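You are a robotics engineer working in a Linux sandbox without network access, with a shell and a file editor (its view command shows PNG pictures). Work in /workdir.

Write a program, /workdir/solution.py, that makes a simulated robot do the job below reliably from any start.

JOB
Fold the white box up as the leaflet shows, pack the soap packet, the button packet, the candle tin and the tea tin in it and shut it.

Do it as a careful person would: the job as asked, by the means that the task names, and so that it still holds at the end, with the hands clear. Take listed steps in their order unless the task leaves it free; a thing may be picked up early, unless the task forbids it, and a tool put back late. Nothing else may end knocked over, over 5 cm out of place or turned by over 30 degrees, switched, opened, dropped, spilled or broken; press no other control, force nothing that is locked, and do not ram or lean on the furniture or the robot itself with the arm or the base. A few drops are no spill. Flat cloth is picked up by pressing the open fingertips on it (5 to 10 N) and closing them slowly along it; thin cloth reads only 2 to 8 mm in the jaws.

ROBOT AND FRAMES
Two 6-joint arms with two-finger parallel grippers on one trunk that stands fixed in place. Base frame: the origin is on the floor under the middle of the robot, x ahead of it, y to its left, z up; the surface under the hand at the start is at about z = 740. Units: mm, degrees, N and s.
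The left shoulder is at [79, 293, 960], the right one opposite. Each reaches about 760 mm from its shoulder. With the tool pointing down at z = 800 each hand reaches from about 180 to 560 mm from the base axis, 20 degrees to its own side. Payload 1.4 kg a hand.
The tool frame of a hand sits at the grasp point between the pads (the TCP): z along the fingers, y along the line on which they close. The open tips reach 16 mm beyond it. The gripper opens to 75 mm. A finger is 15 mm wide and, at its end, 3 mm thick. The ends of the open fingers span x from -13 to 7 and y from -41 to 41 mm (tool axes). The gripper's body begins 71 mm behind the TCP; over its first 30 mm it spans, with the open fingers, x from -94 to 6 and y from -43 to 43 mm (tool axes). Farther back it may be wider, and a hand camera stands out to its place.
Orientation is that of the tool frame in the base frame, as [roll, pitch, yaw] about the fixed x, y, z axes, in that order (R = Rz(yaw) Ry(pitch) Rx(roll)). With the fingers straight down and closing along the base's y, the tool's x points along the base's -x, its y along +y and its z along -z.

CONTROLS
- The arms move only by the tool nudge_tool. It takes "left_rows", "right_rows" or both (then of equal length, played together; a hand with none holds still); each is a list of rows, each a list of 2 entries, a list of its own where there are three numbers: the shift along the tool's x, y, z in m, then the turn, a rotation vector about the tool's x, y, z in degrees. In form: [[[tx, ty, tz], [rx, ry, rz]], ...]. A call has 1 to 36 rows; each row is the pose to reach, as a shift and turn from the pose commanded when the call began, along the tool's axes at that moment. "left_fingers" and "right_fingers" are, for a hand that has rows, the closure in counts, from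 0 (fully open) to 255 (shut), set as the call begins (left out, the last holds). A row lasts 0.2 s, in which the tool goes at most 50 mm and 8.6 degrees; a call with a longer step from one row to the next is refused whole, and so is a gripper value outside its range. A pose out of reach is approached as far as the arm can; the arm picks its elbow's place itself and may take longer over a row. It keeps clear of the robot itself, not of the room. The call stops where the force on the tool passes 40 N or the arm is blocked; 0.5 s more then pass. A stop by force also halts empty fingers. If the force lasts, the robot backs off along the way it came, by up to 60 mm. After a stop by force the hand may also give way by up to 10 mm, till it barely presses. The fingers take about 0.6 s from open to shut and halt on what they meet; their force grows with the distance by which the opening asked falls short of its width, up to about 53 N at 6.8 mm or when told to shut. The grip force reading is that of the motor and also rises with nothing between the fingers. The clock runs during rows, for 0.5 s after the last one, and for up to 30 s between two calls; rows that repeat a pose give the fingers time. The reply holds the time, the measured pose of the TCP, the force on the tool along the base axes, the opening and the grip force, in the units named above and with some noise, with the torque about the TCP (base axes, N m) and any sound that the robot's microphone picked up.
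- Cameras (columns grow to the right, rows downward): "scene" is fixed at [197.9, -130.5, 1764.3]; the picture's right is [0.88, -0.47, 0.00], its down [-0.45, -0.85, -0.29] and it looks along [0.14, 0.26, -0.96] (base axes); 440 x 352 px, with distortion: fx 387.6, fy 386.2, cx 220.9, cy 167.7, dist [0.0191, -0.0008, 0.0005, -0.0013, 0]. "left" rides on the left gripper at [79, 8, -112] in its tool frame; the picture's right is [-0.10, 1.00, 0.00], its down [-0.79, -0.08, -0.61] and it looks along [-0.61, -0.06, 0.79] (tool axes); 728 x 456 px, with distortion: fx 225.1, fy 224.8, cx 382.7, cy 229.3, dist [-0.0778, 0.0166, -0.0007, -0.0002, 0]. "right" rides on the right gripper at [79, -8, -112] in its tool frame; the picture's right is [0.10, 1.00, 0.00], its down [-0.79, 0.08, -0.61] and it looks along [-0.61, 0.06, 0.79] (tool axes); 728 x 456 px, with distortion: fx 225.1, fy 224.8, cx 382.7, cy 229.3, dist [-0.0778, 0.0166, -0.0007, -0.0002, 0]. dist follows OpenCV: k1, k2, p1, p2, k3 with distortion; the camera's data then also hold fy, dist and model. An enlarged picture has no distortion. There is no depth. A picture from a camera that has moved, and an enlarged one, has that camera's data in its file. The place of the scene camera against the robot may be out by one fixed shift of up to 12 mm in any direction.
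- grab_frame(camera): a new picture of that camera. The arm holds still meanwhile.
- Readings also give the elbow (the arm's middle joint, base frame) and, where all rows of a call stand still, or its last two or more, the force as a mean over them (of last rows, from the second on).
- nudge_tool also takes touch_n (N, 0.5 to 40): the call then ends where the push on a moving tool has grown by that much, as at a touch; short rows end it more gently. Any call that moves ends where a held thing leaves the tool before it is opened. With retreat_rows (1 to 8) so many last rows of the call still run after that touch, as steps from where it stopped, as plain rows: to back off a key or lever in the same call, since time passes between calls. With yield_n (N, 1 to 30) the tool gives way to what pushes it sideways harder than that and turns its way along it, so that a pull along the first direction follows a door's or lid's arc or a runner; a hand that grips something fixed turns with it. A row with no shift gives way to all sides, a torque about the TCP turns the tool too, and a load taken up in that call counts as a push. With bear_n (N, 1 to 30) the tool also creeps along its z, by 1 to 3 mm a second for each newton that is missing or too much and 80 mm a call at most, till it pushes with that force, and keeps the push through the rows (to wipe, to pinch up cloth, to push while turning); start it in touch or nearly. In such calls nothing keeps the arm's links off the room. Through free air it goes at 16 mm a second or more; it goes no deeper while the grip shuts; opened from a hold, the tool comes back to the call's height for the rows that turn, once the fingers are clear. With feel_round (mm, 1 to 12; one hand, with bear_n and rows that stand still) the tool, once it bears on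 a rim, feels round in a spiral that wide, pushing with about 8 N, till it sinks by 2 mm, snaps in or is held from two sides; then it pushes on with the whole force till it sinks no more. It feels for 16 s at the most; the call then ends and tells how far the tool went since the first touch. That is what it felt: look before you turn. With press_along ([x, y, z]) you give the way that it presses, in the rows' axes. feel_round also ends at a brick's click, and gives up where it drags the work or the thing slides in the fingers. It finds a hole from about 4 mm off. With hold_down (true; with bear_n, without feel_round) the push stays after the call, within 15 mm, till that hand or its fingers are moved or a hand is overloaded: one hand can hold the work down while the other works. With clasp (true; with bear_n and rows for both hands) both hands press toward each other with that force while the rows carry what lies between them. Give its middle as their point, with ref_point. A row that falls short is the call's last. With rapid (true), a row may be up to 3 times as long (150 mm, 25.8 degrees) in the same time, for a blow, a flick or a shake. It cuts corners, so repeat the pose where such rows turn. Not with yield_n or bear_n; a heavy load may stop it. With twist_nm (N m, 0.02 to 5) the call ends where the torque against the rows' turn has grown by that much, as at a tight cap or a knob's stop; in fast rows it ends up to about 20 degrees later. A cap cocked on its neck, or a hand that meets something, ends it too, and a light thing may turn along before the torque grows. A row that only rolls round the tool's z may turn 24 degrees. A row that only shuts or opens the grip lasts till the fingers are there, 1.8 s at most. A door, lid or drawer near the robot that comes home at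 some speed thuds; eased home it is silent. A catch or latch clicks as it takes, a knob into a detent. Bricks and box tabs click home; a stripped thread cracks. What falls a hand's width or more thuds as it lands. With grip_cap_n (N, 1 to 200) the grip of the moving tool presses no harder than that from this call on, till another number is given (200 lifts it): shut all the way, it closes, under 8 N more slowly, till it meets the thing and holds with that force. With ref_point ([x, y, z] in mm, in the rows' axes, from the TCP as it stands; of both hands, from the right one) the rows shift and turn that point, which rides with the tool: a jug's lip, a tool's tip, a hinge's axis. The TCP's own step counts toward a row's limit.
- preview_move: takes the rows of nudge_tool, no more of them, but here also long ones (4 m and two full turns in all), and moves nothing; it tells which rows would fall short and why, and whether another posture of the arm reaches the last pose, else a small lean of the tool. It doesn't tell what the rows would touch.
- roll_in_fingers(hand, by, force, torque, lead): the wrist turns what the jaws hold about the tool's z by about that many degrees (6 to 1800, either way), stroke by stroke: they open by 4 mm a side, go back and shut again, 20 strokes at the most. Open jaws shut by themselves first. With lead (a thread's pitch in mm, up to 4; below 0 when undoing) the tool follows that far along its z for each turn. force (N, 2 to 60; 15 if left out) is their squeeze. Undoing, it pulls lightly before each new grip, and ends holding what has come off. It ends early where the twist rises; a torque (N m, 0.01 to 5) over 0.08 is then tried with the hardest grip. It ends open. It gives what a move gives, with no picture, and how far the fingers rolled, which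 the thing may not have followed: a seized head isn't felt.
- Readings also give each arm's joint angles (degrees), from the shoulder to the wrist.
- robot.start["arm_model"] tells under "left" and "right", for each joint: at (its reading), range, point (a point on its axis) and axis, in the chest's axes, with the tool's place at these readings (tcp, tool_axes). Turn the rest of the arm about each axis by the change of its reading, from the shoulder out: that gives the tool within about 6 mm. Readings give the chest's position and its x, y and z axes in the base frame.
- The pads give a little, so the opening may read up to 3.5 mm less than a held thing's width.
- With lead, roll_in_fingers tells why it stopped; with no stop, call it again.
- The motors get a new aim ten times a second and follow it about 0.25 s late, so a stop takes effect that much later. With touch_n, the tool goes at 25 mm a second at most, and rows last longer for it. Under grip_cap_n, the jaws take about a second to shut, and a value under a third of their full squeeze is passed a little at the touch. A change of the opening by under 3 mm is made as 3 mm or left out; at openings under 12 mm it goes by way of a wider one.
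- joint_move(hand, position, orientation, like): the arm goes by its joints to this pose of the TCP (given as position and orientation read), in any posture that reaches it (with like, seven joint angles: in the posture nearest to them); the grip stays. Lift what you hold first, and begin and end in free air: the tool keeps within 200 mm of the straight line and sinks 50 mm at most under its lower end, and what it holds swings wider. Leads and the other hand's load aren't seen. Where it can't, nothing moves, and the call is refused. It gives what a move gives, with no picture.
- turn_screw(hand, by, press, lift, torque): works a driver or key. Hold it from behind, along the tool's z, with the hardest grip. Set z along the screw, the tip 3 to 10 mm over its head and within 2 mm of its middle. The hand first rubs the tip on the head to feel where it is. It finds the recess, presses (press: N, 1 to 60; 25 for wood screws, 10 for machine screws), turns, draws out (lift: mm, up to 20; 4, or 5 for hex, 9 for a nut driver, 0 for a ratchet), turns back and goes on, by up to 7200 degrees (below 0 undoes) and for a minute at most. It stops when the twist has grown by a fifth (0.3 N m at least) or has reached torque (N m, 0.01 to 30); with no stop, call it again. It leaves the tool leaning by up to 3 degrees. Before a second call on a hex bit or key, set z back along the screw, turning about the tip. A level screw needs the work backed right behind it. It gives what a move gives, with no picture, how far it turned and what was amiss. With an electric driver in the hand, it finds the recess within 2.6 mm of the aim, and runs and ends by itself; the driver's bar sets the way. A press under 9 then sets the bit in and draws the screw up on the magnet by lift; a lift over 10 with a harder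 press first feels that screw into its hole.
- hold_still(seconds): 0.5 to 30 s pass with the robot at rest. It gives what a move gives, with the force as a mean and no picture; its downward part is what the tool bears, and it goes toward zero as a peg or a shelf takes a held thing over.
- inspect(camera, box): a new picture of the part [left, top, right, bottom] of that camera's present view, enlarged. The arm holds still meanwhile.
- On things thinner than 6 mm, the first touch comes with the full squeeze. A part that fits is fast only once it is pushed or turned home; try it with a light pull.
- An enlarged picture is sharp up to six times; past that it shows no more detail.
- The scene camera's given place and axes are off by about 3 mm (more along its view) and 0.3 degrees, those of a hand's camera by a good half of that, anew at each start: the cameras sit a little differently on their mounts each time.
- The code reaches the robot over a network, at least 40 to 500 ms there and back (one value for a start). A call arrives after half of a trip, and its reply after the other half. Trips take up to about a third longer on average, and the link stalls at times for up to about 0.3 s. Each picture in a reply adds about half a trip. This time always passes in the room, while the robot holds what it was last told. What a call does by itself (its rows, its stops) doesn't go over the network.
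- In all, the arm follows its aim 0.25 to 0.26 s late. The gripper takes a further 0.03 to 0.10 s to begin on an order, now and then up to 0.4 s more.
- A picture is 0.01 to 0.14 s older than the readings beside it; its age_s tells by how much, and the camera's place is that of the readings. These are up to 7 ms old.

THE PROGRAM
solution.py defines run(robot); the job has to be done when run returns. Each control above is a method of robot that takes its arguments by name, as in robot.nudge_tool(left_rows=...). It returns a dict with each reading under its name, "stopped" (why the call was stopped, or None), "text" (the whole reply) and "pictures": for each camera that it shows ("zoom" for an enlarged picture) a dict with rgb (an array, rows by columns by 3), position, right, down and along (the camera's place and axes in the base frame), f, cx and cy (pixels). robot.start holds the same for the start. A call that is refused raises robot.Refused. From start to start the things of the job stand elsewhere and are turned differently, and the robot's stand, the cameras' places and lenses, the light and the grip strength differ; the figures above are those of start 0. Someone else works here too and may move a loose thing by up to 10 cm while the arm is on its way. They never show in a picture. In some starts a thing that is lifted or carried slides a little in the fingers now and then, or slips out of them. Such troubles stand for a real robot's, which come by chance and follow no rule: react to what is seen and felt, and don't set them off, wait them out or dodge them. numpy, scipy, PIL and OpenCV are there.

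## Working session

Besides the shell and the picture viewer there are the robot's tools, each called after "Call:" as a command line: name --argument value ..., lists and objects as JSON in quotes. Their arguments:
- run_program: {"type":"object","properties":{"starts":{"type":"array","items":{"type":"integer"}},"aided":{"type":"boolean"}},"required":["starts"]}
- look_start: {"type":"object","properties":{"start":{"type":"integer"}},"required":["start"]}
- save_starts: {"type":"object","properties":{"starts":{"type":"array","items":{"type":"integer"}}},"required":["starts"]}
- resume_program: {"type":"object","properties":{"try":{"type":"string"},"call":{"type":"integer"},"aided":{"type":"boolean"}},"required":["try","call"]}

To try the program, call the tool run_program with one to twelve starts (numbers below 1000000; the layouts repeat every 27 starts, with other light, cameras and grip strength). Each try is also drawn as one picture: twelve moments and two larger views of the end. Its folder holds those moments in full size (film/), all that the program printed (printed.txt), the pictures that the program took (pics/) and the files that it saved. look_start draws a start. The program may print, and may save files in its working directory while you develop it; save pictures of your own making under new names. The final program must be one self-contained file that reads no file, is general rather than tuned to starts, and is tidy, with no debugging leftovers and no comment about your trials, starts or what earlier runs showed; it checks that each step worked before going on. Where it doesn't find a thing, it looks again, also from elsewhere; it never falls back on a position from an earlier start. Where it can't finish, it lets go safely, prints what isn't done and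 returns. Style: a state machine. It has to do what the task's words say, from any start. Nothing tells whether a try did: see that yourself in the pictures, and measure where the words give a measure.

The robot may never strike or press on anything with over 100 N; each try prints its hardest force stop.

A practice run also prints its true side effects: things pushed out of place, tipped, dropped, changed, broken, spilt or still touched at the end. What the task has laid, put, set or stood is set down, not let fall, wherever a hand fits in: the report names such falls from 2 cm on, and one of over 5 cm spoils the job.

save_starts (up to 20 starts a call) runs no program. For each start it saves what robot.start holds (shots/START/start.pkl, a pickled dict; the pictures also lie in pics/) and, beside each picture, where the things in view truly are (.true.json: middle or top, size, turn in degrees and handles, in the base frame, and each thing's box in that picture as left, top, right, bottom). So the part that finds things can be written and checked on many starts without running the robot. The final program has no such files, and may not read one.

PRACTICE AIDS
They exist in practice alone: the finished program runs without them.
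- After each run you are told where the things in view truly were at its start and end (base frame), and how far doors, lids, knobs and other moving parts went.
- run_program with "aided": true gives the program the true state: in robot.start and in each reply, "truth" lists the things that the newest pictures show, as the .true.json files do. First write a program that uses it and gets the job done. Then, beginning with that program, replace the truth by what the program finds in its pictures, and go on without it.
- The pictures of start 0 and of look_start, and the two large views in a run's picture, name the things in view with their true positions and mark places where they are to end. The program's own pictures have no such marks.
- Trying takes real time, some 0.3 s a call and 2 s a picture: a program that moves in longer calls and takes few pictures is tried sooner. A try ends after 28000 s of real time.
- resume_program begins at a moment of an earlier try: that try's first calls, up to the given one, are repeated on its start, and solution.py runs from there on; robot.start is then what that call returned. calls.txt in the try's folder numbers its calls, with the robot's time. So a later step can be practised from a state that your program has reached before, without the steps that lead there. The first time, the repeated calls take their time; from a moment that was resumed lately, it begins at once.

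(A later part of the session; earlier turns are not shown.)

```bash
cd /workdir && cat src/geom.py src/model.py src/arm.py src/fold.py
```

```text
import numpy as np
import cv2
from scipy.spatial.transform import Rotation

HANDS = ('left', 'right')
SIDE = {'left': 1.0, 'right': -1.0}
X, Y, Z = np.eye(3)
DOWN = np.diag([-1.0, 1.0, -1.0])       # fingers straight down, closing along y


# ---------------------------------------------------------------- geometry

def unit(v):
    v = np.asarray(v, float)
    return v / np.linalg.norm(v)


def turn(vector):
    """Rotation matrix of a rotation vector in degrees."""
    return cv2.Rodrigues(np.radians(np.asarray(vector, float)))[0]


def turn_of(R):
    """Rotation vector in degrees of a rotation matrix."""
    return np.degrees(Rotation.from_matrix(R[:3, :3]).as_rotvec())


def pose(p, R=np.eye(3)):
    T = np.eye(4)
    T[:3, :3], T[:3, 3] = R, p
    return T


def inverse(T):
    return pose(-T[:3, :3].T @ T[:3, 3], T[:3, :3].T)


def apply(T, points):
    return np.asarray(points, float) @ T[:3, :3].T + T[:3, 3]


def about(point, vector):
    """The motion that turns about a point by a rotation vector."""
    R = turn(vector)
    return pose(point - R @ np.asarray(point, float), R)


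def blend(A, B, t):
    return pose(A[:3, 3] + t * (B[:3, 3] - A[:3, 3]), turn(t * turn_of(B[:3, :3] @ A[:3, :3].T)) @ A[:3, :3])


def difference(A, B):
    """Shift (mm) and turn (degrees) that lead from pose B to pose A."""
    return np.r_[A[:3, 3] - B[:3, 3], turn_of(A[:3, :3] @ B[:3, :3].T)]


def moved(T, d):
    return pose(T[:3, 3] + d[:3], turn(d[3:]) @ T[:3, :3])


def wrap(angle):
    return (angle + 180.0) % 360.0 - 180.0


class Kinematics:
    """The six joints of one arm."""

    def __init__(self, start, hand):
        model = start['arm_model'][hand]
        self.used = [i for i, axis in enumerate(model['axis']) if np.any(axis)]
        chest = pose(np.round(start['chest position']), np.array(start['chest axes']).T)
        self.at = np.array(model['at'])[self.used]
        self.low, self.high = np.array(model['range'])[self.used].T
        self.points = apply(chest, np.array(model['point'])[self.used])
        self.axes = np.array([unit(chest[:3, :3] @ model['axis'][i]) for i in self.used])
        self.tool = chest @ pose(model['tcp'], Rotation.from_matrix(np.array(model['tool_axes']).T).as_matrix())

    def chain(self, q):
        """Tool pose, and point and axis of every joint."""
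        T, points, axes = np.eye(4), [], []
        for point, axis, angle in zip(self.points, self.axes, q - self.at):
            points.append(apply(T, point))
            axes.append(T[:3, :3] @ axis)
            T = T @ about(point, axis * angle)
        return T @ self.tool, np.array(points), np.array(axes)

    def jacobian(self, q):
        """Tool pose, and its shift (mm) and turn (degrees) for a degree of each joint."""
        T, points, axes = self.chain(q)
        return T, np.vstack([np.radians(np.cross(axes, T[:3, 3] - points)).T, axes.T])

    def solve(self, goal, q):
        """Joint angles for a pose, found from q on, and the room (degrees) left to the nearest joint's end."""
        q = np.array(q, float)
        weight = np.array([1, 1, 1, 3, 3, 3.0])
        for _ in range(40):
            T, J = self.jacobian(q)
            error = difference(goal, T) * weight
            if np.abs(error).max() < 0.02:
                return q, min((q - self.low).min(), (self.high - q).min())
            J = J * weight[:, None]
            step = np.linalg.solve(J.T @ J + 0.01 * np.eye(6), J.T @ error)
            q += step * min(1.0, 20.0 / np.abs(step).max())
        return q, -99.0


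CUBE = np.array([(x, y, z) for x in (-1, 1) for y in (-1, 1) for z in (-1, 1)], float)


# ---------------------------------------------------------------- the box
# Box frame: origin under the middle of the floor, u toward the lid, v to the left, w up.

CARD = 2.8


def _both(half):
    return half + [(u, -v) for u, v in reversed(half)]


def _panels():
    """name: (parent, point on the crease, its axis, outline on the flat blank)."""
    panels = {
        'floor': (None, (0, 0), Z, _both([(69, 96.5), (-69.2, 96.5)])),
        'front': ('floor', (-69.2, 0), Y, _both([(-69.2, 97), (-75, 98.4), (-116.2, 98.4)])),
        'rim': ('front', (-116.2, 0), Y, _both([(-116.2, 94.4), (-123, 94)])),
        'inner': ('rim', (-123, 0), Y, _both([(-123, 94), (-168.7, 91), (-168.7, 69.5), (-171.6, 67.5),
                                              (-171.6, 37.5), (-168.7, 35.5)])),
        'back': ('floor', (69, 0), -Y, _both([(116.2, 97), (69, 97)])),
        'lid': ('back', (116.2, 0), -Y, _both([(244.3, 93.3), (116.2, 93.3)])),
        'flap': ('lid', (244.3, 0), -Y, _both([(284.1, 75.9), (244.3, 87.6)])),
    }
    for hand in HANDS:
        s = SIDE[hand]
        for name, parent, point, axis, outline in (
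                ('side', 'floor', (0, 96.5), s * X, [(66.2, 96.5), (66.2, 143.8), (-66.2, 143.8), (-66.2, 96.5)]),
                ('front ear', hand + ' side', (-65.7, 120), Y,
                 [(-66.2, 100), (-66.2, 142.1), (-105.9, 142.1), (-126.1, 132.1), (-126.1, 100)]),
                ('back ear', hand + ' side', (65.7, 120), -Y,
                 [(120.9, 100), (120.9, 132.1), (100.9, 142.1), (66.2, 142.1), (66.2, 100)]),
                ('wing', 'lid', (180, 92.2), s * X,
                 [(238.7, 93.3), (223.5, 131.4), (166.2, 131.4), (150.9, 124), (138.5, 116), (130.1, 108.4),
                  (124.7, 100.3), (123.1, 93.3)])):
            panels[hand + ' ' + name] = (parent, (point[0], s * point[1]), axis, [(u, s * v) for u, v in outline])
    return panels


PANELS = _panels()
CREASES = [name for name in PANELS if name != 'floor']
SLOTS = [[(-64.8, s * 35), (-60.3, s * 35), (-60.3, s * 71.7), (-64.8, s * 71.7)] for s in (1, -1)]


def _counterclockwise(outline):
    outline = np.array(outline, np.float32)
    return outline if cv2.contourArea(outline, True) > 0 else outline[::-1]


def _inside(outline, points):
    """Which of the points (n x 2) lie in the polygon."""
    a, b = outline[:, None], np.roll(outline, -1, 0)[:, None]
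    x, y = points[:, 0], points[:, 1]
    crosses = (a[..., 1] > y) != (b[..., 1] > y)
    at = a[..., 0] + (y - a[..., 1]) * (b[..., 0] - a[..., 0]) / (b[..., 1] - a[..., 1] + 1e-9)
    return (crosses & (x < at)).sum(0) % 2 == 1


OUTLINES = {name: _counterclockwise(panel[3]).astype(float) for name, panel in PANELS.items()}


def _edge_samples(spacing=4.0):
    """Points along the panels' edges: panel, place, outward normal, and the crease that the edge is (or '')."""
    rows = []
    loops = list(OUTLINES.items()) + [('floor', _counterclockwise(slot)[::-1].astype(float)) for slot in SLOTS]
    for name, outline in loops:
        for a, b in zip(outline, np.roll(outline, -1, 0)):
            length = np.linalg.norm(b - a)
            if length < 4.0:
                continue
            out = np.array([b[1] - a[1], a[0] - b[0]]) / length
            n = max(1, int(length / spacing))
            for t in (np.arange(n) + 0.5) / n:
                p = a + t * (b - a)
                joined = [other for other, o in OUTLINES.items() if other != name and _inside(o, (p + 0.6 * out)[None])[0]]
                crease = '' if not joined else joined[0] if PANELS[joined[0]][0] == name else name
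                rows.append((name, p, out, crease))
    return [np.array(column) for column in zip(*rows)]


EDGE_PANEL, EDGE_POINT, EDGE_OUT, EDGE_CREASE = _edge_samples()
EDGE_INDEX = np.array([list(PANELS).index(name) for name in EDGE_PANEL])


class Box:
    """Where the box stands and how far each crease is folded."""

    def __init__(self, place, angles=None):
        self.place = place
        self.angles = dict.fromkeys(CREASES, 0.0) | (angles or {})

    def folded(self, angles):
        return Box(self.place, self.angles | angles)

    def frames(self):
        """For each panel, the motion that takes its points on the flat blank to the room."""
        frames = {'floor': self.place}
        for name in CREASES:
            parent, point, axis, _ = PANELS[name]
            frames[name] = frames[parent] @ about(np.array([*point, CARD / 2]), axis * self.angles[name])
        return frames

    def point(self, u, v, w=0.0, panel='floor'):
        return apply(self.frames()[panel], [u, v, w])

    def hits(self, origin, points):
        """For the rays from origin through points: the nearest panel's distance, with 1 at the points."""
        nearest = np.full(len(points), np.inf)
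        for name, frame in self.frames().items():
            back = inverse(frame)
            o, p = apply(back, origin), apply(back, points)
            t = (CARD / 2 - o[2]) / (p[:, 2] - o[2] + 1e-9)
            at = o[:2] + t[:, None] * (p[:, :2] - o[:2])
            hit = (t > 0) & _inside(OUTLINES[name], at)
            if name == 'floor':
                hit &= ~((np.abs(at[:, 0] + 62.5) < 2.3) & (np.abs(np.abs(at[:, 1]) - 53.3) < 18.4))
            nearest = np.where(hit, np.minimum(nearest, t), nearest)
        return nearest


# ---------------------------------------------------------------- the gripper

FINGER_SLICES = [(16, -4, 3), (-8, -27, 8), (-30, -47, 20), (-42, -63, 28), (-55, -94, 28), (-70, -94, 28)]


def gripper_parts(gap):
    """Convex parts of a hand (corners, tool frame)."""
    parts = []
    for s in (1, -1):
        rings = [[(x, s * (gap / 2 + y), z) for x in (7, back) for y in (0, thick)] for z, back, thick in FINGER_SLICES]
        parts += [np.array(a + b, float) for a, b in zip(rings, rings[1:])]
    for xs, ys, zs in (((-94, 8), (-46, 46), (-90, -60)), ((-82, -14), (-31, 31), (-150, -90))):
        parts.append(np.array([(x, y, z) for x in xs for y in ys for z in zs], float))
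    return parts


def bracket_parts():
    """The camera on its stalk, and the wrist's motors."""
    return [np.array([(x, y, z) for x in xs for y in ys for z in zs], float)
            for xs, ys, zs in (((-20, 75), (-13, 13), (-125, -113)), ((70, 102), (-20, 20), (-136, -104)),
                               ((-110, 22), (-66, 66), (-215, -135)))]


# ---------------------------------------------------------------- the arms

TIP = np.array([1.5, 0.0, 16.0])        # between the fingers' ends
KEEP = 'keep'                           # a push: go on bearing the load that the arm now has


class Failure(Exception):
    """A step of the job could not be done."""


class Arm(Kinematics):
    """One arm: what it reads, what it was told, and where its hand truly is."""

    BACKLASH = np.array([0.11, 0.0, 0.0, 0.05, 0.05, 0.03])
    STIFFNESS = np.radians([72.0, 72.0, 72.0, 10.5, 10.5, 7.0])     # N m for a degree

    def __init__(self, start, hand):
        super().__init__(start, hand)
        self.hand = hand
        self.offsets = np.zeros(6)          # degrees between the motors' readings and the links
        self.base = np.eye(4)               # how the arm's base stands against its model
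        self.slack = np.zeros(6)            # where each link lies in its backlash
        self.take(start)
        self.told, self.told_q = self.reading, self.q
        self.strain = np.zeros(6)           # degrees of the command that only serve to push

    def take(self, reply):
        angles = reply[self.hand + '_orientation']
        self.reading = pose(reply[self.hand + '_position'], Rotation.from_euler('xyz', angles, degrees=True).as_matrix())
        self.q = self.solve(self.reading, np.array(reply[self.hand + '_joint angles'])[self.used])[0]
        self.gap = reply[self.hand + '_finger_gap']
        self.force = np.array(reply[self.hand + '_wrist_force'])

    def sag(self, q):
        """Degrees that the joints give under the hand's weight."""
        T, points, axes = self.chain(q)
        lever = (apply(T, [-44, 0, -95]) - points) / 1000
        return np.einsum('ni,ni->n', axes, np.cross(lever, -10.0 * Z)) * [0, 0, 0.1, 0.45, 0.35, 0]

    def true_chain(self, q):
        """Like chain, for the motors' angles q, with all that is known of the arm's errors."""
        T, points, axes = self.chain(q + self.offsets + self.sag(q))
        return self.base @ T, apply(self.base, points), axes @ self.base[:3, :3].T

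    @property
    def place(self):
        """Where the hand truly is."""
        return self.true_chain(self.q + self.slack)[0]

    @property
    def aim(self):
        """Where the hand would truly be if it had followed its command."""
        return self.true_chain(self.told_q - self.strain)[0]

    def strain_for(self, q, force, tip):
        """How far the command must lie beyond q for a point of the tool to push with a force."""
        T, points, axes = self.true_chain(q)
        return np.einsum('ni,ni->n', axes, np.cross((apply(T, tip) - points) / 1000, force)) / self.STIFFNESS

    def push(self, tip=TIP):
        """The force with which a point of the tool pushes, from how far the joints lag behind their command."""
        slopes = np.array([self.strain_for(self.q, axis, tip) for axis in np.eye(3)]).T
        return np.linalg.lstsq(slopes, self.told_q - self.q, rcond=None)[0]

    def motors_for(self, goal, near):
        """The motors' angles that truly put the hand at goal, and the room left to the joints' ends."""
        links, room = self.solve(inverse(self.base) @ goal, near + self.offsets)
        q = links - self.offsets - self.sag(links)
        return q, min((q - self.low).min(), (self.high - q).min()) if room > -90 else room

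    def played(self, rows):
        """The arm has been told these motor angles."""
        for q, self.strain in rows:
            self.slack = np.clip(self.slack - 0.3 * (q + self.strain - self.told_q), -self.BACKLASH, self.BACKLASH)
            self.told_q = q + self.strain
        self.told = self.chain(self.told_q)[0]


class Rig:
    """Both arms. Paths are true poses of the hands in the base frame."""

    def __init__(self, robot):
        self.robot = robot
        self.arms = {hand: Arm(robot.start, hand) for hand in HANDS}
        self.reply = robot.start

    def take(self, reply):
        self.reply = reply
        for arm in self.arms.values():
            arm.take(reply)
        return reply

    def plan(self, paths, speed, spin, pushes):
        """Motor angles and strain for each row along the paths, which are played side by side, leg for leg."""
        legs = max(len(path) for path in paths.values())
        paths = {hand: [self.arms[hand].aim] + path + path[-1:] * (legs - len(path)) for hand, path in paths.items()}
        strains = {}
        for hand, path in paths.items():
            arm, push = self.arms[hand], pushes.get(hand, (np.zeros(3), TIP))
            if push is KEEP:
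                strains[hand] = [arm.strain] + [arm.told_q - arm.q] * legs
                continue
            q, strains[hand] = arm.told_q - arm.strain, [arm.strain]
            for goal, force in zip(path[1:], np.broadcast_to(push[0], (legs, 3))):
                q = arm.motors_for(goal, q)[0] if force.any() else q
                strains[hand].append(arm.strain_for(q, force, push[1]))
        clock = [0.0]
        for leg in range(legs):
            time = 0.01
            for hand, path in paths.items():
                d, more = difference(path[leg + 1], path[leg]), np.abs(strains[hand][leg + 1] - strains[hand][leg]).max()
                time = max(time, np.linalg.norm(d[:3]) / speed, np.linalg.norm(d[3:]) / min(spin, 39.0) + more / 10.0)
            clock.append(clock[-1] + time / 0.2)
            if clock[-1] - clock[-2] > 0.7:
                clock[-1] = np.ceil(clock[-1])
        rows = {hand: [(self.arms[hand].told_q - self.arms[hand].strain, None)] for hand in paths}
        for t in np.minimum(np.arange(1, np.ceil(clock[-1]) + 1), clock[-1]):
            leg = min(np.searchsorted(clock, t) - 1, legs - 1)
            part = (t - clock[leg]) / (clock[leg + 1] - clock[leg])
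            for hand, path in paths.items():
                goal = blend(path[leg], path[leg + 1], part)
                q, room = self.arms[hand].motors_for(goal, rows[hand][-1][0])
                if room < 1.5:
                    raise Failure(f'the {hand} hand cannot reach {goal[:3, 3].round()} (joints {q.round()})')
                rows[hand].append((q, (1 - part) * strains[hand][leg] + part * strains[hand][leg + 1]))
        return {hand: qs[1:] for hand, qs in rows.items()}

    def move(self, paths, speed=150.0, spin=35.0, gaps=None, dwell=0, pushes=None, **options):
        """Move the hands through their poses (mm/s, degrees/s); gaps are the openings (mm) to set at the beginning."""
        paths = {hand: path if isinstance(path, list) else [path] for hand, path in paths.items()}
        for hand, gap in (gaps or {}).items():
            paths.setdefault(hand, [self.arms[hand].aim])
            options[hand + '_fingers'] = int(round(np.clip(255 * (1 - gap / 75), 0, 255)))
        rows = {hand: qs + qs[-1:] * dwell for hand, qs in self.plan(paths, speed, spin, pushes or {}).items()}
        count = len(next(iter(rows.values())))
        for first in range(0, count, 36):
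            for hand, qs in rows.items():
                arm = self.arms[hand]
                steps = [inverse(arm.told) @ arm.chain(q + strain)[0] for q, strain in qs[first:first + 36]]
                options[hand + '_rows'] = [[(T[:3, 3] / 1000).tolist(), turn_of(T).tolist()] for T in steps]
            preview = self.robot.preview_move(**{key: value for key, value in options.items() if key.endswith('_rows')})
            if 'fall short' in preview['text']:
                raise Failure(preview['text'])
            self.take(self.robot.nudge_tool(**options))
            if self.reply['stopped']:
                for arm in self.arms.values():
                    arm.played([(arm.q, np.zeros(6))])
                return self.reply['stopped']
            for hand, qs in rows.items():
                self.arms[hand].played(qs[first:first + 36])
        return None

    def grip(self, gaps, **options):
        return self.move({}, gaps=gaps, dwell=3, **options)


# ---------------------------------------------------------------- working on the box

def tool(p, lean=(0, 0), yaw=0.0, tip=TIP):
    """Hand pose with a point of the tool at p; lean moves the wrist toward +x and +y by so many degrees."""
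    R = turn([-lean[1], lean[0], 0]) @ turn([0, 0, yaw]) @ DOWN
    return pose(np.asarray(p, float) - R @ np.asarray(tip, float), R)


class Crease:
    """A crease in the box frame, with its panel's direction and the way that it goes at any angle."""

    def __init__(self, box, name):
        parent, point, axis, _ = PANELS[name]
        frame = inverse(box.place) @ box.frames()[parent]
        self.point, self.axis = apply(frame, [*point, CARD / 2]), frame[:3, :3] @ axis
        self.up = frame[:3, 2]
        self.out = np.cross(self.up, self.axis)
        flat = OUTLINES[name] - point
        self.depth = (flat @ np.cross(Z, axis)[:2]).max()
        self.length = np.ptp(flat @ axis[:2])

    def along(self, angle):
        return turn(self.axis * angle) @ self.out

    def onward(self, angle):
        return turn(self.axis * angle) @ self.up

    def at(self, angle, radius, behind=0.0):
        """A point on the panel's outer face, or so far behind it."""
        return self.point + radius * self.along(angle) - (CARD / 2 + behind) * self.onward(angle)

    def angle_of(self, point, behind=0.0):
        d = point - self.point
        x, y = d @ self.out, d @ self.up
        return (np.degrees(np.arctan2(y, x) + np.arcsin(min(1.0, (CARD / 2 + behind) / np.hypot(x, y)))) + 90) % 360 - 90
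```

```bash
cd /workdir && cat exp/lab.py
```

```text
class Lab:
    tips = {}
    def __init__(s, robot, state=None):
        s.robot = Counting(robot); s.rig = Rig(s.robot); s.shots = []
        if state is None:
            b = true_place(robot.start['truth'])
            s.tr = Tracker(s.rig, Box(pose([*b['centre'][:2], 740], turn([0, 0, b['yaw'] + 90]))))
    @classmethod
    def resume(cls, robot, blob):
        s = cls.__new__(cls); n, s.rig, s.tr = load(base64.b64decode(blob))
        s.robot = s.rig.robot = Counting(robot, n); s.shots = []
        for a in s.rig.arms.values(): a.strain = getattr(a, 'strain', np.zeros(6))
        return s
    def mark(s, name):
        robot, reply = s.rig.robot, s.rig.reply; s.rig.robot = s.rig.reply = None
        dump((s.robot.n, s.rig, s.tr), f'mark_{name}.pkl')
        s.rig.robot, s.rig.reply = robot, reply
        print('mark', name, 'call', s.robot.n)
    def B(s, T):
        return [s.tr.box.place @ t for t in T] if isinstance(T, list) else s.tr.box.place @ T
    def go(s, left=None, right=None, **kw):
        if 'pushes' in kw: kw['pushes'] = {h: p if p is KEEP else (np.array(p[0], float) @ s.tr.box.place[:3, :3].T, p[1]) for h, p in kw['pushes'].items()}
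        stop = s.rig.move({h: s.B(p) for h, p in (('left', left), ('right', right)) if p is not None}, **kw)
        if stop: print('STOP', stop)
        for k in s.rig.reply:
            if not k.startswith(('left', 'right', 'chest', 'stop')) and k not in ('stopped', 'text', 'time_s', 'truth', 'pictures'): print('!!', k, s.rig.reply[k])
    def say(s, label, hands=HANDS):
        t = s.robot.truth or []; b = true_place(t); out = f'[{s.robot.n}] {label}: '
        if b: out += f"({b['centre'][0]:.0f},{b['centre'][1]:.0f},{b['yaw']+90:.0f}{',z%d t%d' % (b['centre'][2], b['tilt']) if b['tilt'] or b['centre'][2] > 742 else ''}) "
        old = s.__dict__.setdefault('said', {}); new = {k: v for k, v in true_angles(t).items() if abs(v - old.get(k, 0)) > 0.9}; old |= new
        out += ' '.join(f'{abbr(k)}={v:.0f}' for k, v in sorted(new.items()))
        for h in hands:
            a = s.rig.arms[h]; I = inverse(s.tr.box.place); tip = np.array(s.tips.get(h, TIP))
            out += f" | {h[0]} tip {apply(I @ a.place, tip)} lag {apply(I @ a.place, tip) - apply(I @ a.aim, tip)} push {I[:3, :3] @ a.push(tip)} "
        print(out)
    def snap(s, cam, at=None, half=70, label=''):
        if at is None:
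            pic = s.robot.grab_frame(camera=cam)['pictures'][cam]
        else:
            v = s.last_view(cam); p = s.tr.box.point(*at); c = v.project(p); k = half * v.focal[0] / np.linalg.norm(p - v.eye)
            H, W = v.grey.shape; a = W / H
            c = np.clip(c, [min(k * a, W / 2), min(k, H / 2)], [max(W - k * a, W / 2), max(H - k, H / 2)])
            box = [max(0, c[0] - k * a), max(0, c[1] - k), min(W, c[0] + k * a), min(H, c[1] + k)]
            pic = s.robot.inspect(camera=cam, box=[int(x) for x in box])['pictures']['zoom']
        return s.tr.shot(cam, pic)
    def last_view(s, cam):
        v = View(s.tr.first[cam] | {'rgb': np.zeros((*s.tr.first[cam]['shape'], 3), np.uint8)})
        v.camera = cam
        if cam != 'scene': v.q, v.on_hand = s.rig.arms[cam].q, s.tr.first[cam]['on_hand']
        s.tr.seat(v, np.zeros(6)); return v
    def calibrate(s):
        s.tr.first = {}
        for cam, pic in s.robot.start['pictures'].items():
            s.tr.first[cam] = {k: v for k, v in pic.items() if k != 'rgb'} | {'shape': pic['rgb'].shape[:2]}
            if cam != 'scene': s.tr.first[cam]['on_hand'] = inverse(s.rig.arms[cam].reading) @ View(pic).told
        P0 = s.tr.spread.copy(); V = []
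        y0 = s.tr.box.place[1, 3]
        for k, (p, lean, yaw) in enumerate([((390, 110, 150), (0, 10), 0), ((340, 130, 70), (-10, 35), -45), ((500, 90, 70), (-25, 25), 20),
                                   ((470, 120, 110), (0, 15), -60), ((340, 80, 60), (-25, 20), 10), ((410, 100, 60), (10, 20), -10)]):
            s.rig.move({h: tool(np.array(p) * [1, SIDE[h], 1] + [0, y0, 740], (lean[0], lean[1] * SIDE[h]), yaw * SIDE[h]) for h in HANDS}, dwell=1)
            for h in HANDS:
                V.append(s.snap(h)); s.tr.fit(V[-1:], (30, 20, 12, 7, 4, 3, 2) if k < 2 else (8, 5, 3, 2))
        s.tr.spread = P0; share = s.tr.fit(V, (3, 2, 2))
        print('calibrated', round(share, 2), s.tr.box.place[:3, 3], turn_of(s.tr.box.place), [(s.rig.arms[h].offsets, s.rig.arms[h].base[:3, 3], s.tr.mounts[h][:3, 3]) for h in HANDS])

BALL = np.array([1.5, 0, 13.0])
def hold(L, hand, u, v, lean, force=14.0, yaw=0):
    L.go(**{hand: [tool((u, v, 65), lean, yaw), tool((u, v, 12), lean, yaw)]}, gaps={hand: 0})
    L.go(**{hand: tool((u, v, 0), lean, yaw)}, speed=30, pushes={hand: ((0, 0, -1.0), TIP)}, dwell=1)
    L.go(**{hand: tool((u, v, 2), lean, yaw)}, pushes={hand: ((0, 0, -force), TIP)}, dwell=1)
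def unhold(L, hand, up=65):
    a = L.rig.arms[hand]
    L.rig.move({hand: a.aim}); L.rig.move({hand: pose([0, 0, up]) @ a.aim})
def tip_of(L, hand, tip): return apply(inverse(L.tr.box.place) @ L.rig.arms[hand].place, tip)
def look(L, shift=3.0, cams=HANDS):
    views = [L.snap(c) for c in cams[:1]]; t = true_angles(L.robot.truth)
    for c in cams[1:]: views.append(L.snap(c)); t |= true_angles(L.robot.truth)
    L.tr.box = L.tr.box.folded(t); b = true_place(L.robot.truth)
    if b: L.tr.box = Box(pose([*b['centre'][:2], 740], turn([0, 0, b['yaw'] + 90])), L.tr.box.angles); shift = 2
    L.tr.doubt(shift, shift / 3)
    share = L.tr.fit(views, (5, 3, 2)); b = true_place(L.robot.truth)
    print(f'[{L.robot.n}] look {share:.2f}', L.tr.box.place[:3, 3], turn_of(L.tr.box.place)[2].round(1), 'true', b and (b['centre'], b['yaw'] + 90), ' '.join(f'{abbr(k)}={v:.0f}' for k, v in sorted(L.tr.box.angles.items()) if abs(v) > 0.6))
    robot, reply = L.rig.robot, L.rig.reply; L.rig.robot = L.rig.reply = None
    dump((L.tr, views, t, b), f'look_{L.robot.n}.pkl'); L.rig.robot, L.rig.reply = robot, reply

def facing(L, hand, c, lean=0.0, pitch=0.0):
    """Tool axes that close along a crease's outward direction, and the side (+-1 in tool y) of the outer finger."""
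    flip = np.sign((L.tr.box.place[:3, :3] @ c.out)[1])
    return turn(-c.axis * lean) @ turn(flip * c.out * pitch) @ np.array([np.cross(flip * c.out, -Z), flip * c.out, -Z]).T, flip
def pry(L, hand, name, goal=24, press=22, squeeze=14, slide=0.0, depth=None, rest=None):
    c = Crease(L.tr.box, name); r = depth or c.depth; a = L.rig.arms[hand]; G = 74
    R0, flip = facing(L, hand, c)
    inner = lambda g: np.array([1.5, -flip * (g / 2 + 1), 16])
    def P(anchor, tilt, g):
        R = turn(c.axis * tilt) @ R0
        return pose(anchor - R @ inner(g), R)
    anchor = c.point + slide * c.axis + (r + 4 - G - 1) * c.out + CARD / 2 * Z
    a0 = -np.degrees(CARD / G) - 0.8
    push = lambda g, f=press: {hand: ((0, 0, -f), inner(g))}
    L.tips[hand] = inner(G)
    L.go(**{hand: [P(anchor + 55 * Z, 0, G), P(anchor + 10 * Z, a0, G)]}, gaps={hand: G}, grip_cap_n=squeeze)
    L.go(**{hand: P(anchor - 3 * Z, a0, G)}, speed=30, pushes=push(0, 1.0), dwell=1)
    L.go(**{hand: P(anchor, a0, G - 4)}, speed=30, pushes=push(G * 0.8), dwell=1)
    L.go(**{hand: P(anchor, a0, G - 4)}, gaps={hand: G - 14}, grip_cap_n=squeeze, pushes=push(G * 0.8), dwell=3)
    g = a.gap; L.tips[hand] = inner(g); L.say(f"{name} squeezed gap {g}", [hand])
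    anchor[:2] = tip_of(L, hand, inner(g))[:2]; back = g + 1 - r
    def state(t):
        d = np.array([back + r * np.cos(np.radians(t)), r * np.sin(np.radians(t)) - CARD])
        return np.degrees(np.arctan2(d[1], d[0])), np.hypot(*d) - 1
    L.go(**{hand: [P(anchor, *state(t)) for t in np.linspace(0, goal, 5)[1:]]}, spin=12, pushes=push(g * 1.2), dwell=2); L.say(f'   gap {a.gap}', [])
    L.go(**{hand: P(anchor, state(goal)[0], G)}, gaps={hand: 75}, pushes=push(G), dwell=1)
    L.go(**{hand: [P(anchor, state(goal)[0], G), P(anchor + 55 * Z, 0, G)]}); L.say(name + ' pried', [])
def sweep(L, hand, name, goal, radius, lean=40, slide=0.0, depth=None, wait=0, leave=True, pitch=0, step=18, G=75, verbose=False):
    c = Crease(L.tr.box, name); depth = depth or c.depth
    R, flip = facing(L, hand, c, lean, pitch)
    tip = np.array([1.5, flip * (G / 2 + 1.5), 14.5]); L.tips[hand] = tip
    P = lambda p: pose(p + slide * c.axis - R @ tip, R)
    A = lambda t: P(c.at(t, radius, 2))
    start = c.point + (depth + 10) * c.out
    L.go(**{hand: [P(start + 50 * Z), P(start + 10 * Z)]}, gaps={hand: G})
    L.go(**{hand: P(start)}, speed=30, pushes={hand: ((0, 0, -1.0), tip)}, dwell=1)
    L.go(**{hand: P(start + 1.5 * Z - 16 * c.out)}, speed=20, pushes={hand: (-2.5 * c.out - 1.0 * Z, tip)}, dwell=1); L.say(name + ' in', [hand])
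    T, last = 2.0, 8
    for t in [18] + list(np.linspace(30, goal, 1 + int(np.ceil((goal - 30) / step)))) + [goal]:
        ts = np.linspace(last, t, 3)[1:]; last = t
        L.go(**{hand: [A(t) for t in ts]}, speed=40, pushes={hand: ([T * c.onward(t) - (2 if t < 40 else 0) * c.along(t) for t in ts], tip)}, dwell=1)
        a = c.angle_of(tip_of(L, hand, tip), 2); f = L.tr.box.place[:3, :3].T @ L.rig.arms[hand].push(tip); T = min(f @ c.onward(a), 8.0)
        if verbose or t == goal: L.say(f'   {t:.0f} reads {a:.0f} r {np.linalg.norm(np.cross(tip_of(L, hand, tip) - c.point, c.axis)):.0f} ax {-f @ c.along(a):.1f} tr {T:.1f}', [])
    if wait: L.robot.hold_still(seconds=wait)
    if not leave: return
    back = 0.6 * (goal - 11) - 20
    L.go(**{hand: [A(t) for t in np.linspace(goal, back, 6)] + [P(c.at(back, radius, 12) + 40 * Z)]}, speed=80); L.say(name + ' rests', [])
def item(L, name):
    for t in L.robot.truth:
        if t['name'].startswith(name): L.items[name] = t
    return L.items[name]
def carry(L, hand, name, p, yaw, to, yaw2, level=740.0, opening=62):
    h = 3.5; A = lambda q, y, z: tool((*q[:2], z), (0, 0), y)
    L.rig.move({hand: [A(p, yaw, 805), A(p, yaw, 770)]}, gaps={hand: 70})
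    L.rig.move({hand: A(p, yaw, 740 + h + 2)}, speed=50, dwell=1)
    z = apply(L.rig.arms[hand].place, TIP)[2]
    L.rig.grip({hand: 0}, grip_cap_n=12); L.rig.move({hand: L.rig.arms[hand].aim}, dwell=3); print(name, 'gap', L.rig.arms[hand].gap, 'z', round(z, 1))
    L.rig.move({hand: [A(p, yaw, 815), A(to, yaw2, 815), A(to, yaw2, level + 20)]}, spin=50)
    L.rig.move({hand: A(to, yaw2, level + z - 740 - 3)}, speed=30, dwell=1)
    L.rig.grip({hand: opening}); L.rig.move({hand: A(to, yaw2, 815)})
def relook(L, hand, v, u=0):
    L.go(**{hand: tool((u, v, 100), (0, SIDE[hand] * 12))}); look(L, 6.0, (hand,))
def twist(L, hand, name, goal, first=None, flip=1, r=38, low=30, verbose=True, via=[]):
    a = L.rig.arms[hand]; parent = PANELS[name][0]; t0 = L.tr.box.angles[name]; L.tips[hand] = TIP
    first = t0 if first is None else max(first, t0)
    def P(t, lean, up=0, at=None):
        c = Crease(L.tr.box.folded({parent: lean}), name); z = c.axis * -np.sign(c.axis[2]); x = -flip * c.along(t)
        R = np.array([x, np.cross(z, x), z]).T
        p = c.point + r * c.along(t if at is None else at) + z * (23.5 - low) + up * Z
        return pose(p - R @ TIP, R)
    s0 = L.tr.box.angles[parent]; s1 = 86
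    L.go(**{hand: via + [P(first, s1, 36, t0 - 8), P(first, s1, 0, t0 - 8)]}, gaps={hand: 50}, speed=100, spin=60, dwell=1); L.say(name + ' over', [hand])
    L.go(**{hand: [P(first, s1, 0, t0), P(first, s1)]}, gaps={hand: 0}, grip_cap_n=30, speed=20, dwell=4); L.say(f'  gripped {a.gap}', [hand])
    ths = np.linspace(first, goal, 13)[1:]
    for ts in ths.reshape(3, 4) if verbose else [ths]:
        L.go(**{hand: [P(t, s1) for t in ts]}, spin=40, dwell=1); L.say(f'  {ts[-1]:.0f} gap {a.gap}', [hand])
    rest = 0.6 * (goal - 11)
    L.go(**{hand: [P(t, s1) for t in np.linspace(goal, rest + 10, 5)[1:]]}, spin=50, dwell=1)
    L.go(**{hand: P(rest + 10, s1)}, gaps={hand: 30}, dwell=2)
    L.go(**{hand: P(rest + 10, s1, 40)}); L.say(name + ' rests', [])

def drag(L, spots, x, y, heading, force=5.0, leans=None):
    goal = pose([x, y, 740], turn([0, 0, heading])); start = L.tr.box.place
    T = {h: upright(L, (*p, 0), (leans or {}).get(h, (0, SIDE[h] * 15))) for h, p in spots.items()}
    L.go(**{h: [pose(62 * Z) @ t, pose(10 * Z) @ t] for h, t in T.items()}, gaps=dict.fromkeys(T, 0))
    L.go(**T, speed=30, pushes={h: ((0, 0, -1.0), TIP) for h in T}, dwell=1)
    L.go(**T, speed=30, pushes={h: ((0, 0, -force), TIP) for h in T}, dwell=1); pass
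    paths, pushes = {}, {}
    for h, p in spots.items():
        R = (start @ T[h])[:3, :3]; pts = np.array([apply(blend(start, goal, t), [*p, 0]) for t in np.linspace(0, 1, 10)])
        paths[h] = [pose(q - R @ TIP, R) for q in pts]
        pushes[h] = ([0.4 * force * unit(d) - force * Z for d in np.gradient(pts, axis=0)], TIP)
    L.rig.move(paths, speed=50, pushes=pushes, dwell=1); L.tr.box = Box(goal, L.tr.box.angles)
    more = {h: pose(np.r_[(L.rig.arms[h].aim - L.rig.arms[h].place)[:2, 3], 0]) @ paths[h][-1] for h in T}
    L.rig.move(more, speed=50, pushes={h: (pushes[h][0][-1], TIP) for h in T}, dwell=1); L.say('dragged', [])
    L.rig.move({h: L.rig.arms[h].aim for h in T}, pushes={h: ((0, 0, -force), TIP) for h in T})
    L.rig.move({h: L.rig.arms[h].aim for h in T}); L.rig.move({h: pose(62 * Z) @ L.rig.arms[h].aim for h in T}); L.say('let go', [])
def both(L, shift=6.0, u=0):
    L.go(left=tool((u, 110, 90), (0, 12)), right=tool((u, -110, 90), (0, -12))); look(L, shift)
def park(L, hand): L.rig.move({hand: tool((330, SIDE[hand] * 290, 860), (0, SIDE[hand] * 10))})
OTHER = {'left': 'right', 'right': 'left'}

def upright(L, p, lean=(0, 0), yaw=0):
    """Pose in the box frame of a hand whose lean and yaw are given in the base frame."""
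    return inverse(L.tr.box.place) @ tool(apply(L.tr.box.place, p), lean, yaw)
def hold(L, hand, u, v, lean, force=14.0, yaw=0):
    T = lambda w: upright(L, (u, v, w), lean, yaw)
    L.go(**{hand: [T(65), T(12)]}, gaps={hand: 0})
    L.go(**{hand: T(0)}, speed=30, pushes={hand: ((0, 0, -1.0), TIP)}, dwell=1)
    L.go(**{hand: T(2)}, pushes={hand: ((0, 0, -force), TIP)}, dwell=1)
def both(L, shift=6.0, x=None, y=0):
    x = x or L.tr.box.place[0, 3]
    L.rig.move({h: tool((x, y + SIDE[h] * 110, 830), (0, SIDE[h] * 12)) for h in HANDS}); look(L, shift)

def shift(L, hand, side, x, y, heading, u=0):
    goal = pose([x, y, 740], turn([0, 0, heading])); start = L.tr.box.place; s = SIDE[side]; L.tips[hand] = TIP
    v = s * (96.5 + 35 * np.cos(np.radians(L.tr.box.angles[side + ' side'])) / 2); T = lambda w: tool((u, v, w), (0, -s * 0), 0)
    L.go(**{hand: [T(70), T(27)]}, gaps={hand: 44}, speed=100, dwell=1)
    L.rig.grip({hand: 0}, grip_cap_n=30); print('side gap', L.rig.arms[hand].gap)
    L.rig.move({hand: [blend(start, goal, t) @ T(27) for t in np.linspace(0, 1, 8)[1:]]}, speed=70, spin=25, dwell=1)
    L.tr.box = Box(goal, L.tr.box.angles); L.rig.grip({hand: 36}); L.go(**{hand: T(70)}); L.say('shifted', [])
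def push_to(L, hand, R, tip, pts, normal, F, label, **kw):
    """Move a tip through points, pushing with F along the normals; gives the force measured along the last one."""
    L.tips[hand] = tip
    L.go(**{hand: [pose(p - R @ tip, R) for p in pts]}, speed=40, pushes={hand: ([F * n for n in normal], tip)}, dwell=1, **kw)
    f = L.tr.box.place[:3, :3].T @ L.rig.arms[hand].push(tip); L.say(label, [hand])
    return f @ normal[-1]
def roll_point(phi, th, rho, behind=1.5):
    """Point behind the inner wall's outer face, its push direction; box frame."""
    d = lambda a: np.array([-np.cos(np.radians(a)), 0, np.sin(np.radians(a))])
    n = d(phi + th + 90)
    return np.array([-69.2, 0, 1.4]) + 47 * d(phi) + 6.8 * d(phi + th / 2) + rho * d(phi + th) - (1.4 + behind) * n, n
def pry(L, hand, name, goal=24, press=22, squeeze=14, slide=0.0, depth=None, inward=0.0, shift=0.0):
    c = Crease(L.tr.box, name); c.point = c.point + shift * c.out; r = depth or c.depth; a = L.rig.arms[hand]; G = 74
    R0, flip = facing(L, hand, c)
    inner = lambda g: np.array([1.5, -flip * (g / 2 + 1), 16])
    def P(anchor, tilt, g):
        R = turn(c.axis * tilt) @ R0
        return pose(anchor - R @ inner(g), R)
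    anchor = c.point + slide * c.axis + (r + 4 - G - 1) * c.out + CARD / 2 * Z
    a0 = -np.degrees(CARD / G) - 0.8
    push = lambda g, f=press, i=0: {hand: (-f * Z - i * c.out, inner(g))}
    L.tips[hand] = inner(G)
    L.go(**{hand: [P(anchor + 55 * Z, 0, G), P(anchor + 10 * Z, a0, G)]}, gaps={hand: G}, grip_cap_n=squeeze)
    L.go(**{hand: P(anchor - 3 * Z, a0, G)}, speed=30, pushes=push(0, 1.0), dwell=1)
    L.go(**{hand: P(anchor, a0, G - 4)}, speed=30, pushes=push(G * 0.8), dwell=1)
    L.go(**{hand: P(anchor, a0, G - 4)}, gaps={hand: G - 22}, grip_cap_n=squeeze, pushes=push(G * 0.8), dwell=3)
    g = a.gap; L.tips[hand] = inner(g); L.say(f"{name} squeezed gap {g}", [hand])
    anchor[:2] = tip_of(L, hand, inner(g))[:2]; back = g + 1 - r
    def state(t):
        d = np.array([back + r * np.cos(np.radians(t)), r * np.sin(np.radians(t)) - CARD])
        return np.degrees(np.arctan2(d[1], d[0])), np.hypot(*d) - 1
    L.go(**{hand: [P(anchor, *state(t)) for t in np.linspace(0, goal, 5)[1:]]}, spin=14, pushes=push(g * 1.2, press, inward), dwell=2); L.say(f'   gap {a.gap}', [hand])
    L.go(**{hand: P(anchor, state(goal)[0], G)}, gaps={hand: 75}, pushes=push(G), dwell=1)
    L.go(**{hand: [P(anchor, state(goal)[0], G), P(anchor + 55 * Z, 0, G)]}); L.say(name + ' pried', [])
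def angles(L): return ' '.join(f'{k}={v:.1f}' for k, v in true_angles(L.robot.truth).items() if k in ('front', 'rim', 'inner', 'back', 'lid', 'flap'))
def grab(L, hand, name, at, yaw, cap=30, opening=40, low=27):
    """Grip a standing wall from above at (u, v); yaw in the box frame. Gives the pose in the box frame."""
    T = lambda w: tool((*at, w), (0, 0), yaw); L.tips[hand] = TIP
    L.go(**{hand: [T(85), T(68)]}, gaps={hand: opening}, spin=60); L.go(**{hand: T(low)}, speed=80, dwell=1)
    L.rig.grip({hand: 0}, grip_cap_n=cap); print(name, 'gap', L.rig.arms[hand].gap)
    return T(low)
def under(L, hand, name, depth, lean, G, reach=12, slide=0.0):
    c = Crease(L.tr.box, name); R, flip = facing(L, hand, c, lean); tip = np.array([1.5, flip * (G / 2 + 1.5), 14.5]); L.tips[hand] = tip
    P = lambda r, w: pose(c.point + r * c.out + w * Z + slide * c.axis - R @ tip, R)
    L.go(**{hand: [P(depth + 16, 50), P(depth + 16, 10)]}, gaps={hand: G})
    L.go(**{hand: [P(depth + 10, 2), P(depth - reach - 3, 2.5)]}, speed=40, dwell=1); L.say(name + ' under', [hand])
def swing(L, hand, name, goal, radius, lean, G, first=18, step=22, slide=0.0, verbose=True):
    c = Crease(L.tr.box, name); R, flip = facing(L, hand, c, lean); tip = L.tips[hand]
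    A = lambda t: pose(c.at(t, radius, 2) + slide * c.axis - R @ tip, R)
    T, last = 2.0, first - 8
    for t in [first] + list(np.linspace(first, goal, 1 + int(np.ceil((goal - first) / step))))[1:] + [goal]:
        ts = np.linspace(last, t, 3)[1:]; last = t
        L.go(**{hand: [A(t) for t in ts]}, speed=50, pushes={hand: ([T * c.onward(t) - (1 if t < 40 else 0) * c.along(t) for t in ts], tip)}, dwell=1)
        a = c.angle_of(tip_of(L, hand, tip), 2); f = L.tr.box.place[:3, :3].T @ L.rig.arms[hand].push(tip); T = min(f @ c.onward(a), 8.0)
        if verbose or t == goal: L.say(f'   {t:.0f} reads {a:.0f} r {np.linalg.norm(np.cross(tip_of(L, hand, tip) - c.point, c.axis)):.0f} ax {-f @ c.along(a):.1f} tr {T:.1f}', [])
    return R, tip, A, T

def follow(L, hand, poses, label, **kw):
    L.go(**{hand: poses}, pushes={hand: KEEP}, dwell=1, **({'speed': 50} | kw)); L.say(label, [hand])
def shift(L, hand, side, x, y, heading, u=0):
    goal = pose([x, y, 740], turn([0, 0, heading])); start = L.tr.box.place; s = SIDE[side]
    T = grab(L, hand, side, (u, s * (96.5 + 30 * np.cos(np.radians(L.tr.box.angles[side + ' side'])))), 0)
    L.rig.move({hand: [blend(start, goal, t) @ T for t in np.linspace(0, 1, 8)[1:]]}, speed=70, spin=30, dwell=1)
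    L.tr.box = Box(goal, L.tr.box.angles); L.rig.grip({hand: 36}); L.go(**{hand: pose(45 * Z) @ T}); L.say('shifted', [])

def sync(L, hand):
    a = L.rig.arms[hand]; print('lag before', difference(a.reading, a.told)); T = a.reading
    L.rig.take(L.robot.joint_move(hand=hand, position=T[:3, 3].tolist(), orientation=Rotation.from_matrix(T[:3, :3]).as_euler('xyz', degrees=True).tolist()))
    a.played([(a.solve(T, a.q)[0], np.zeros(6))]); print('lag after', difference(a.reading, a.told))
```

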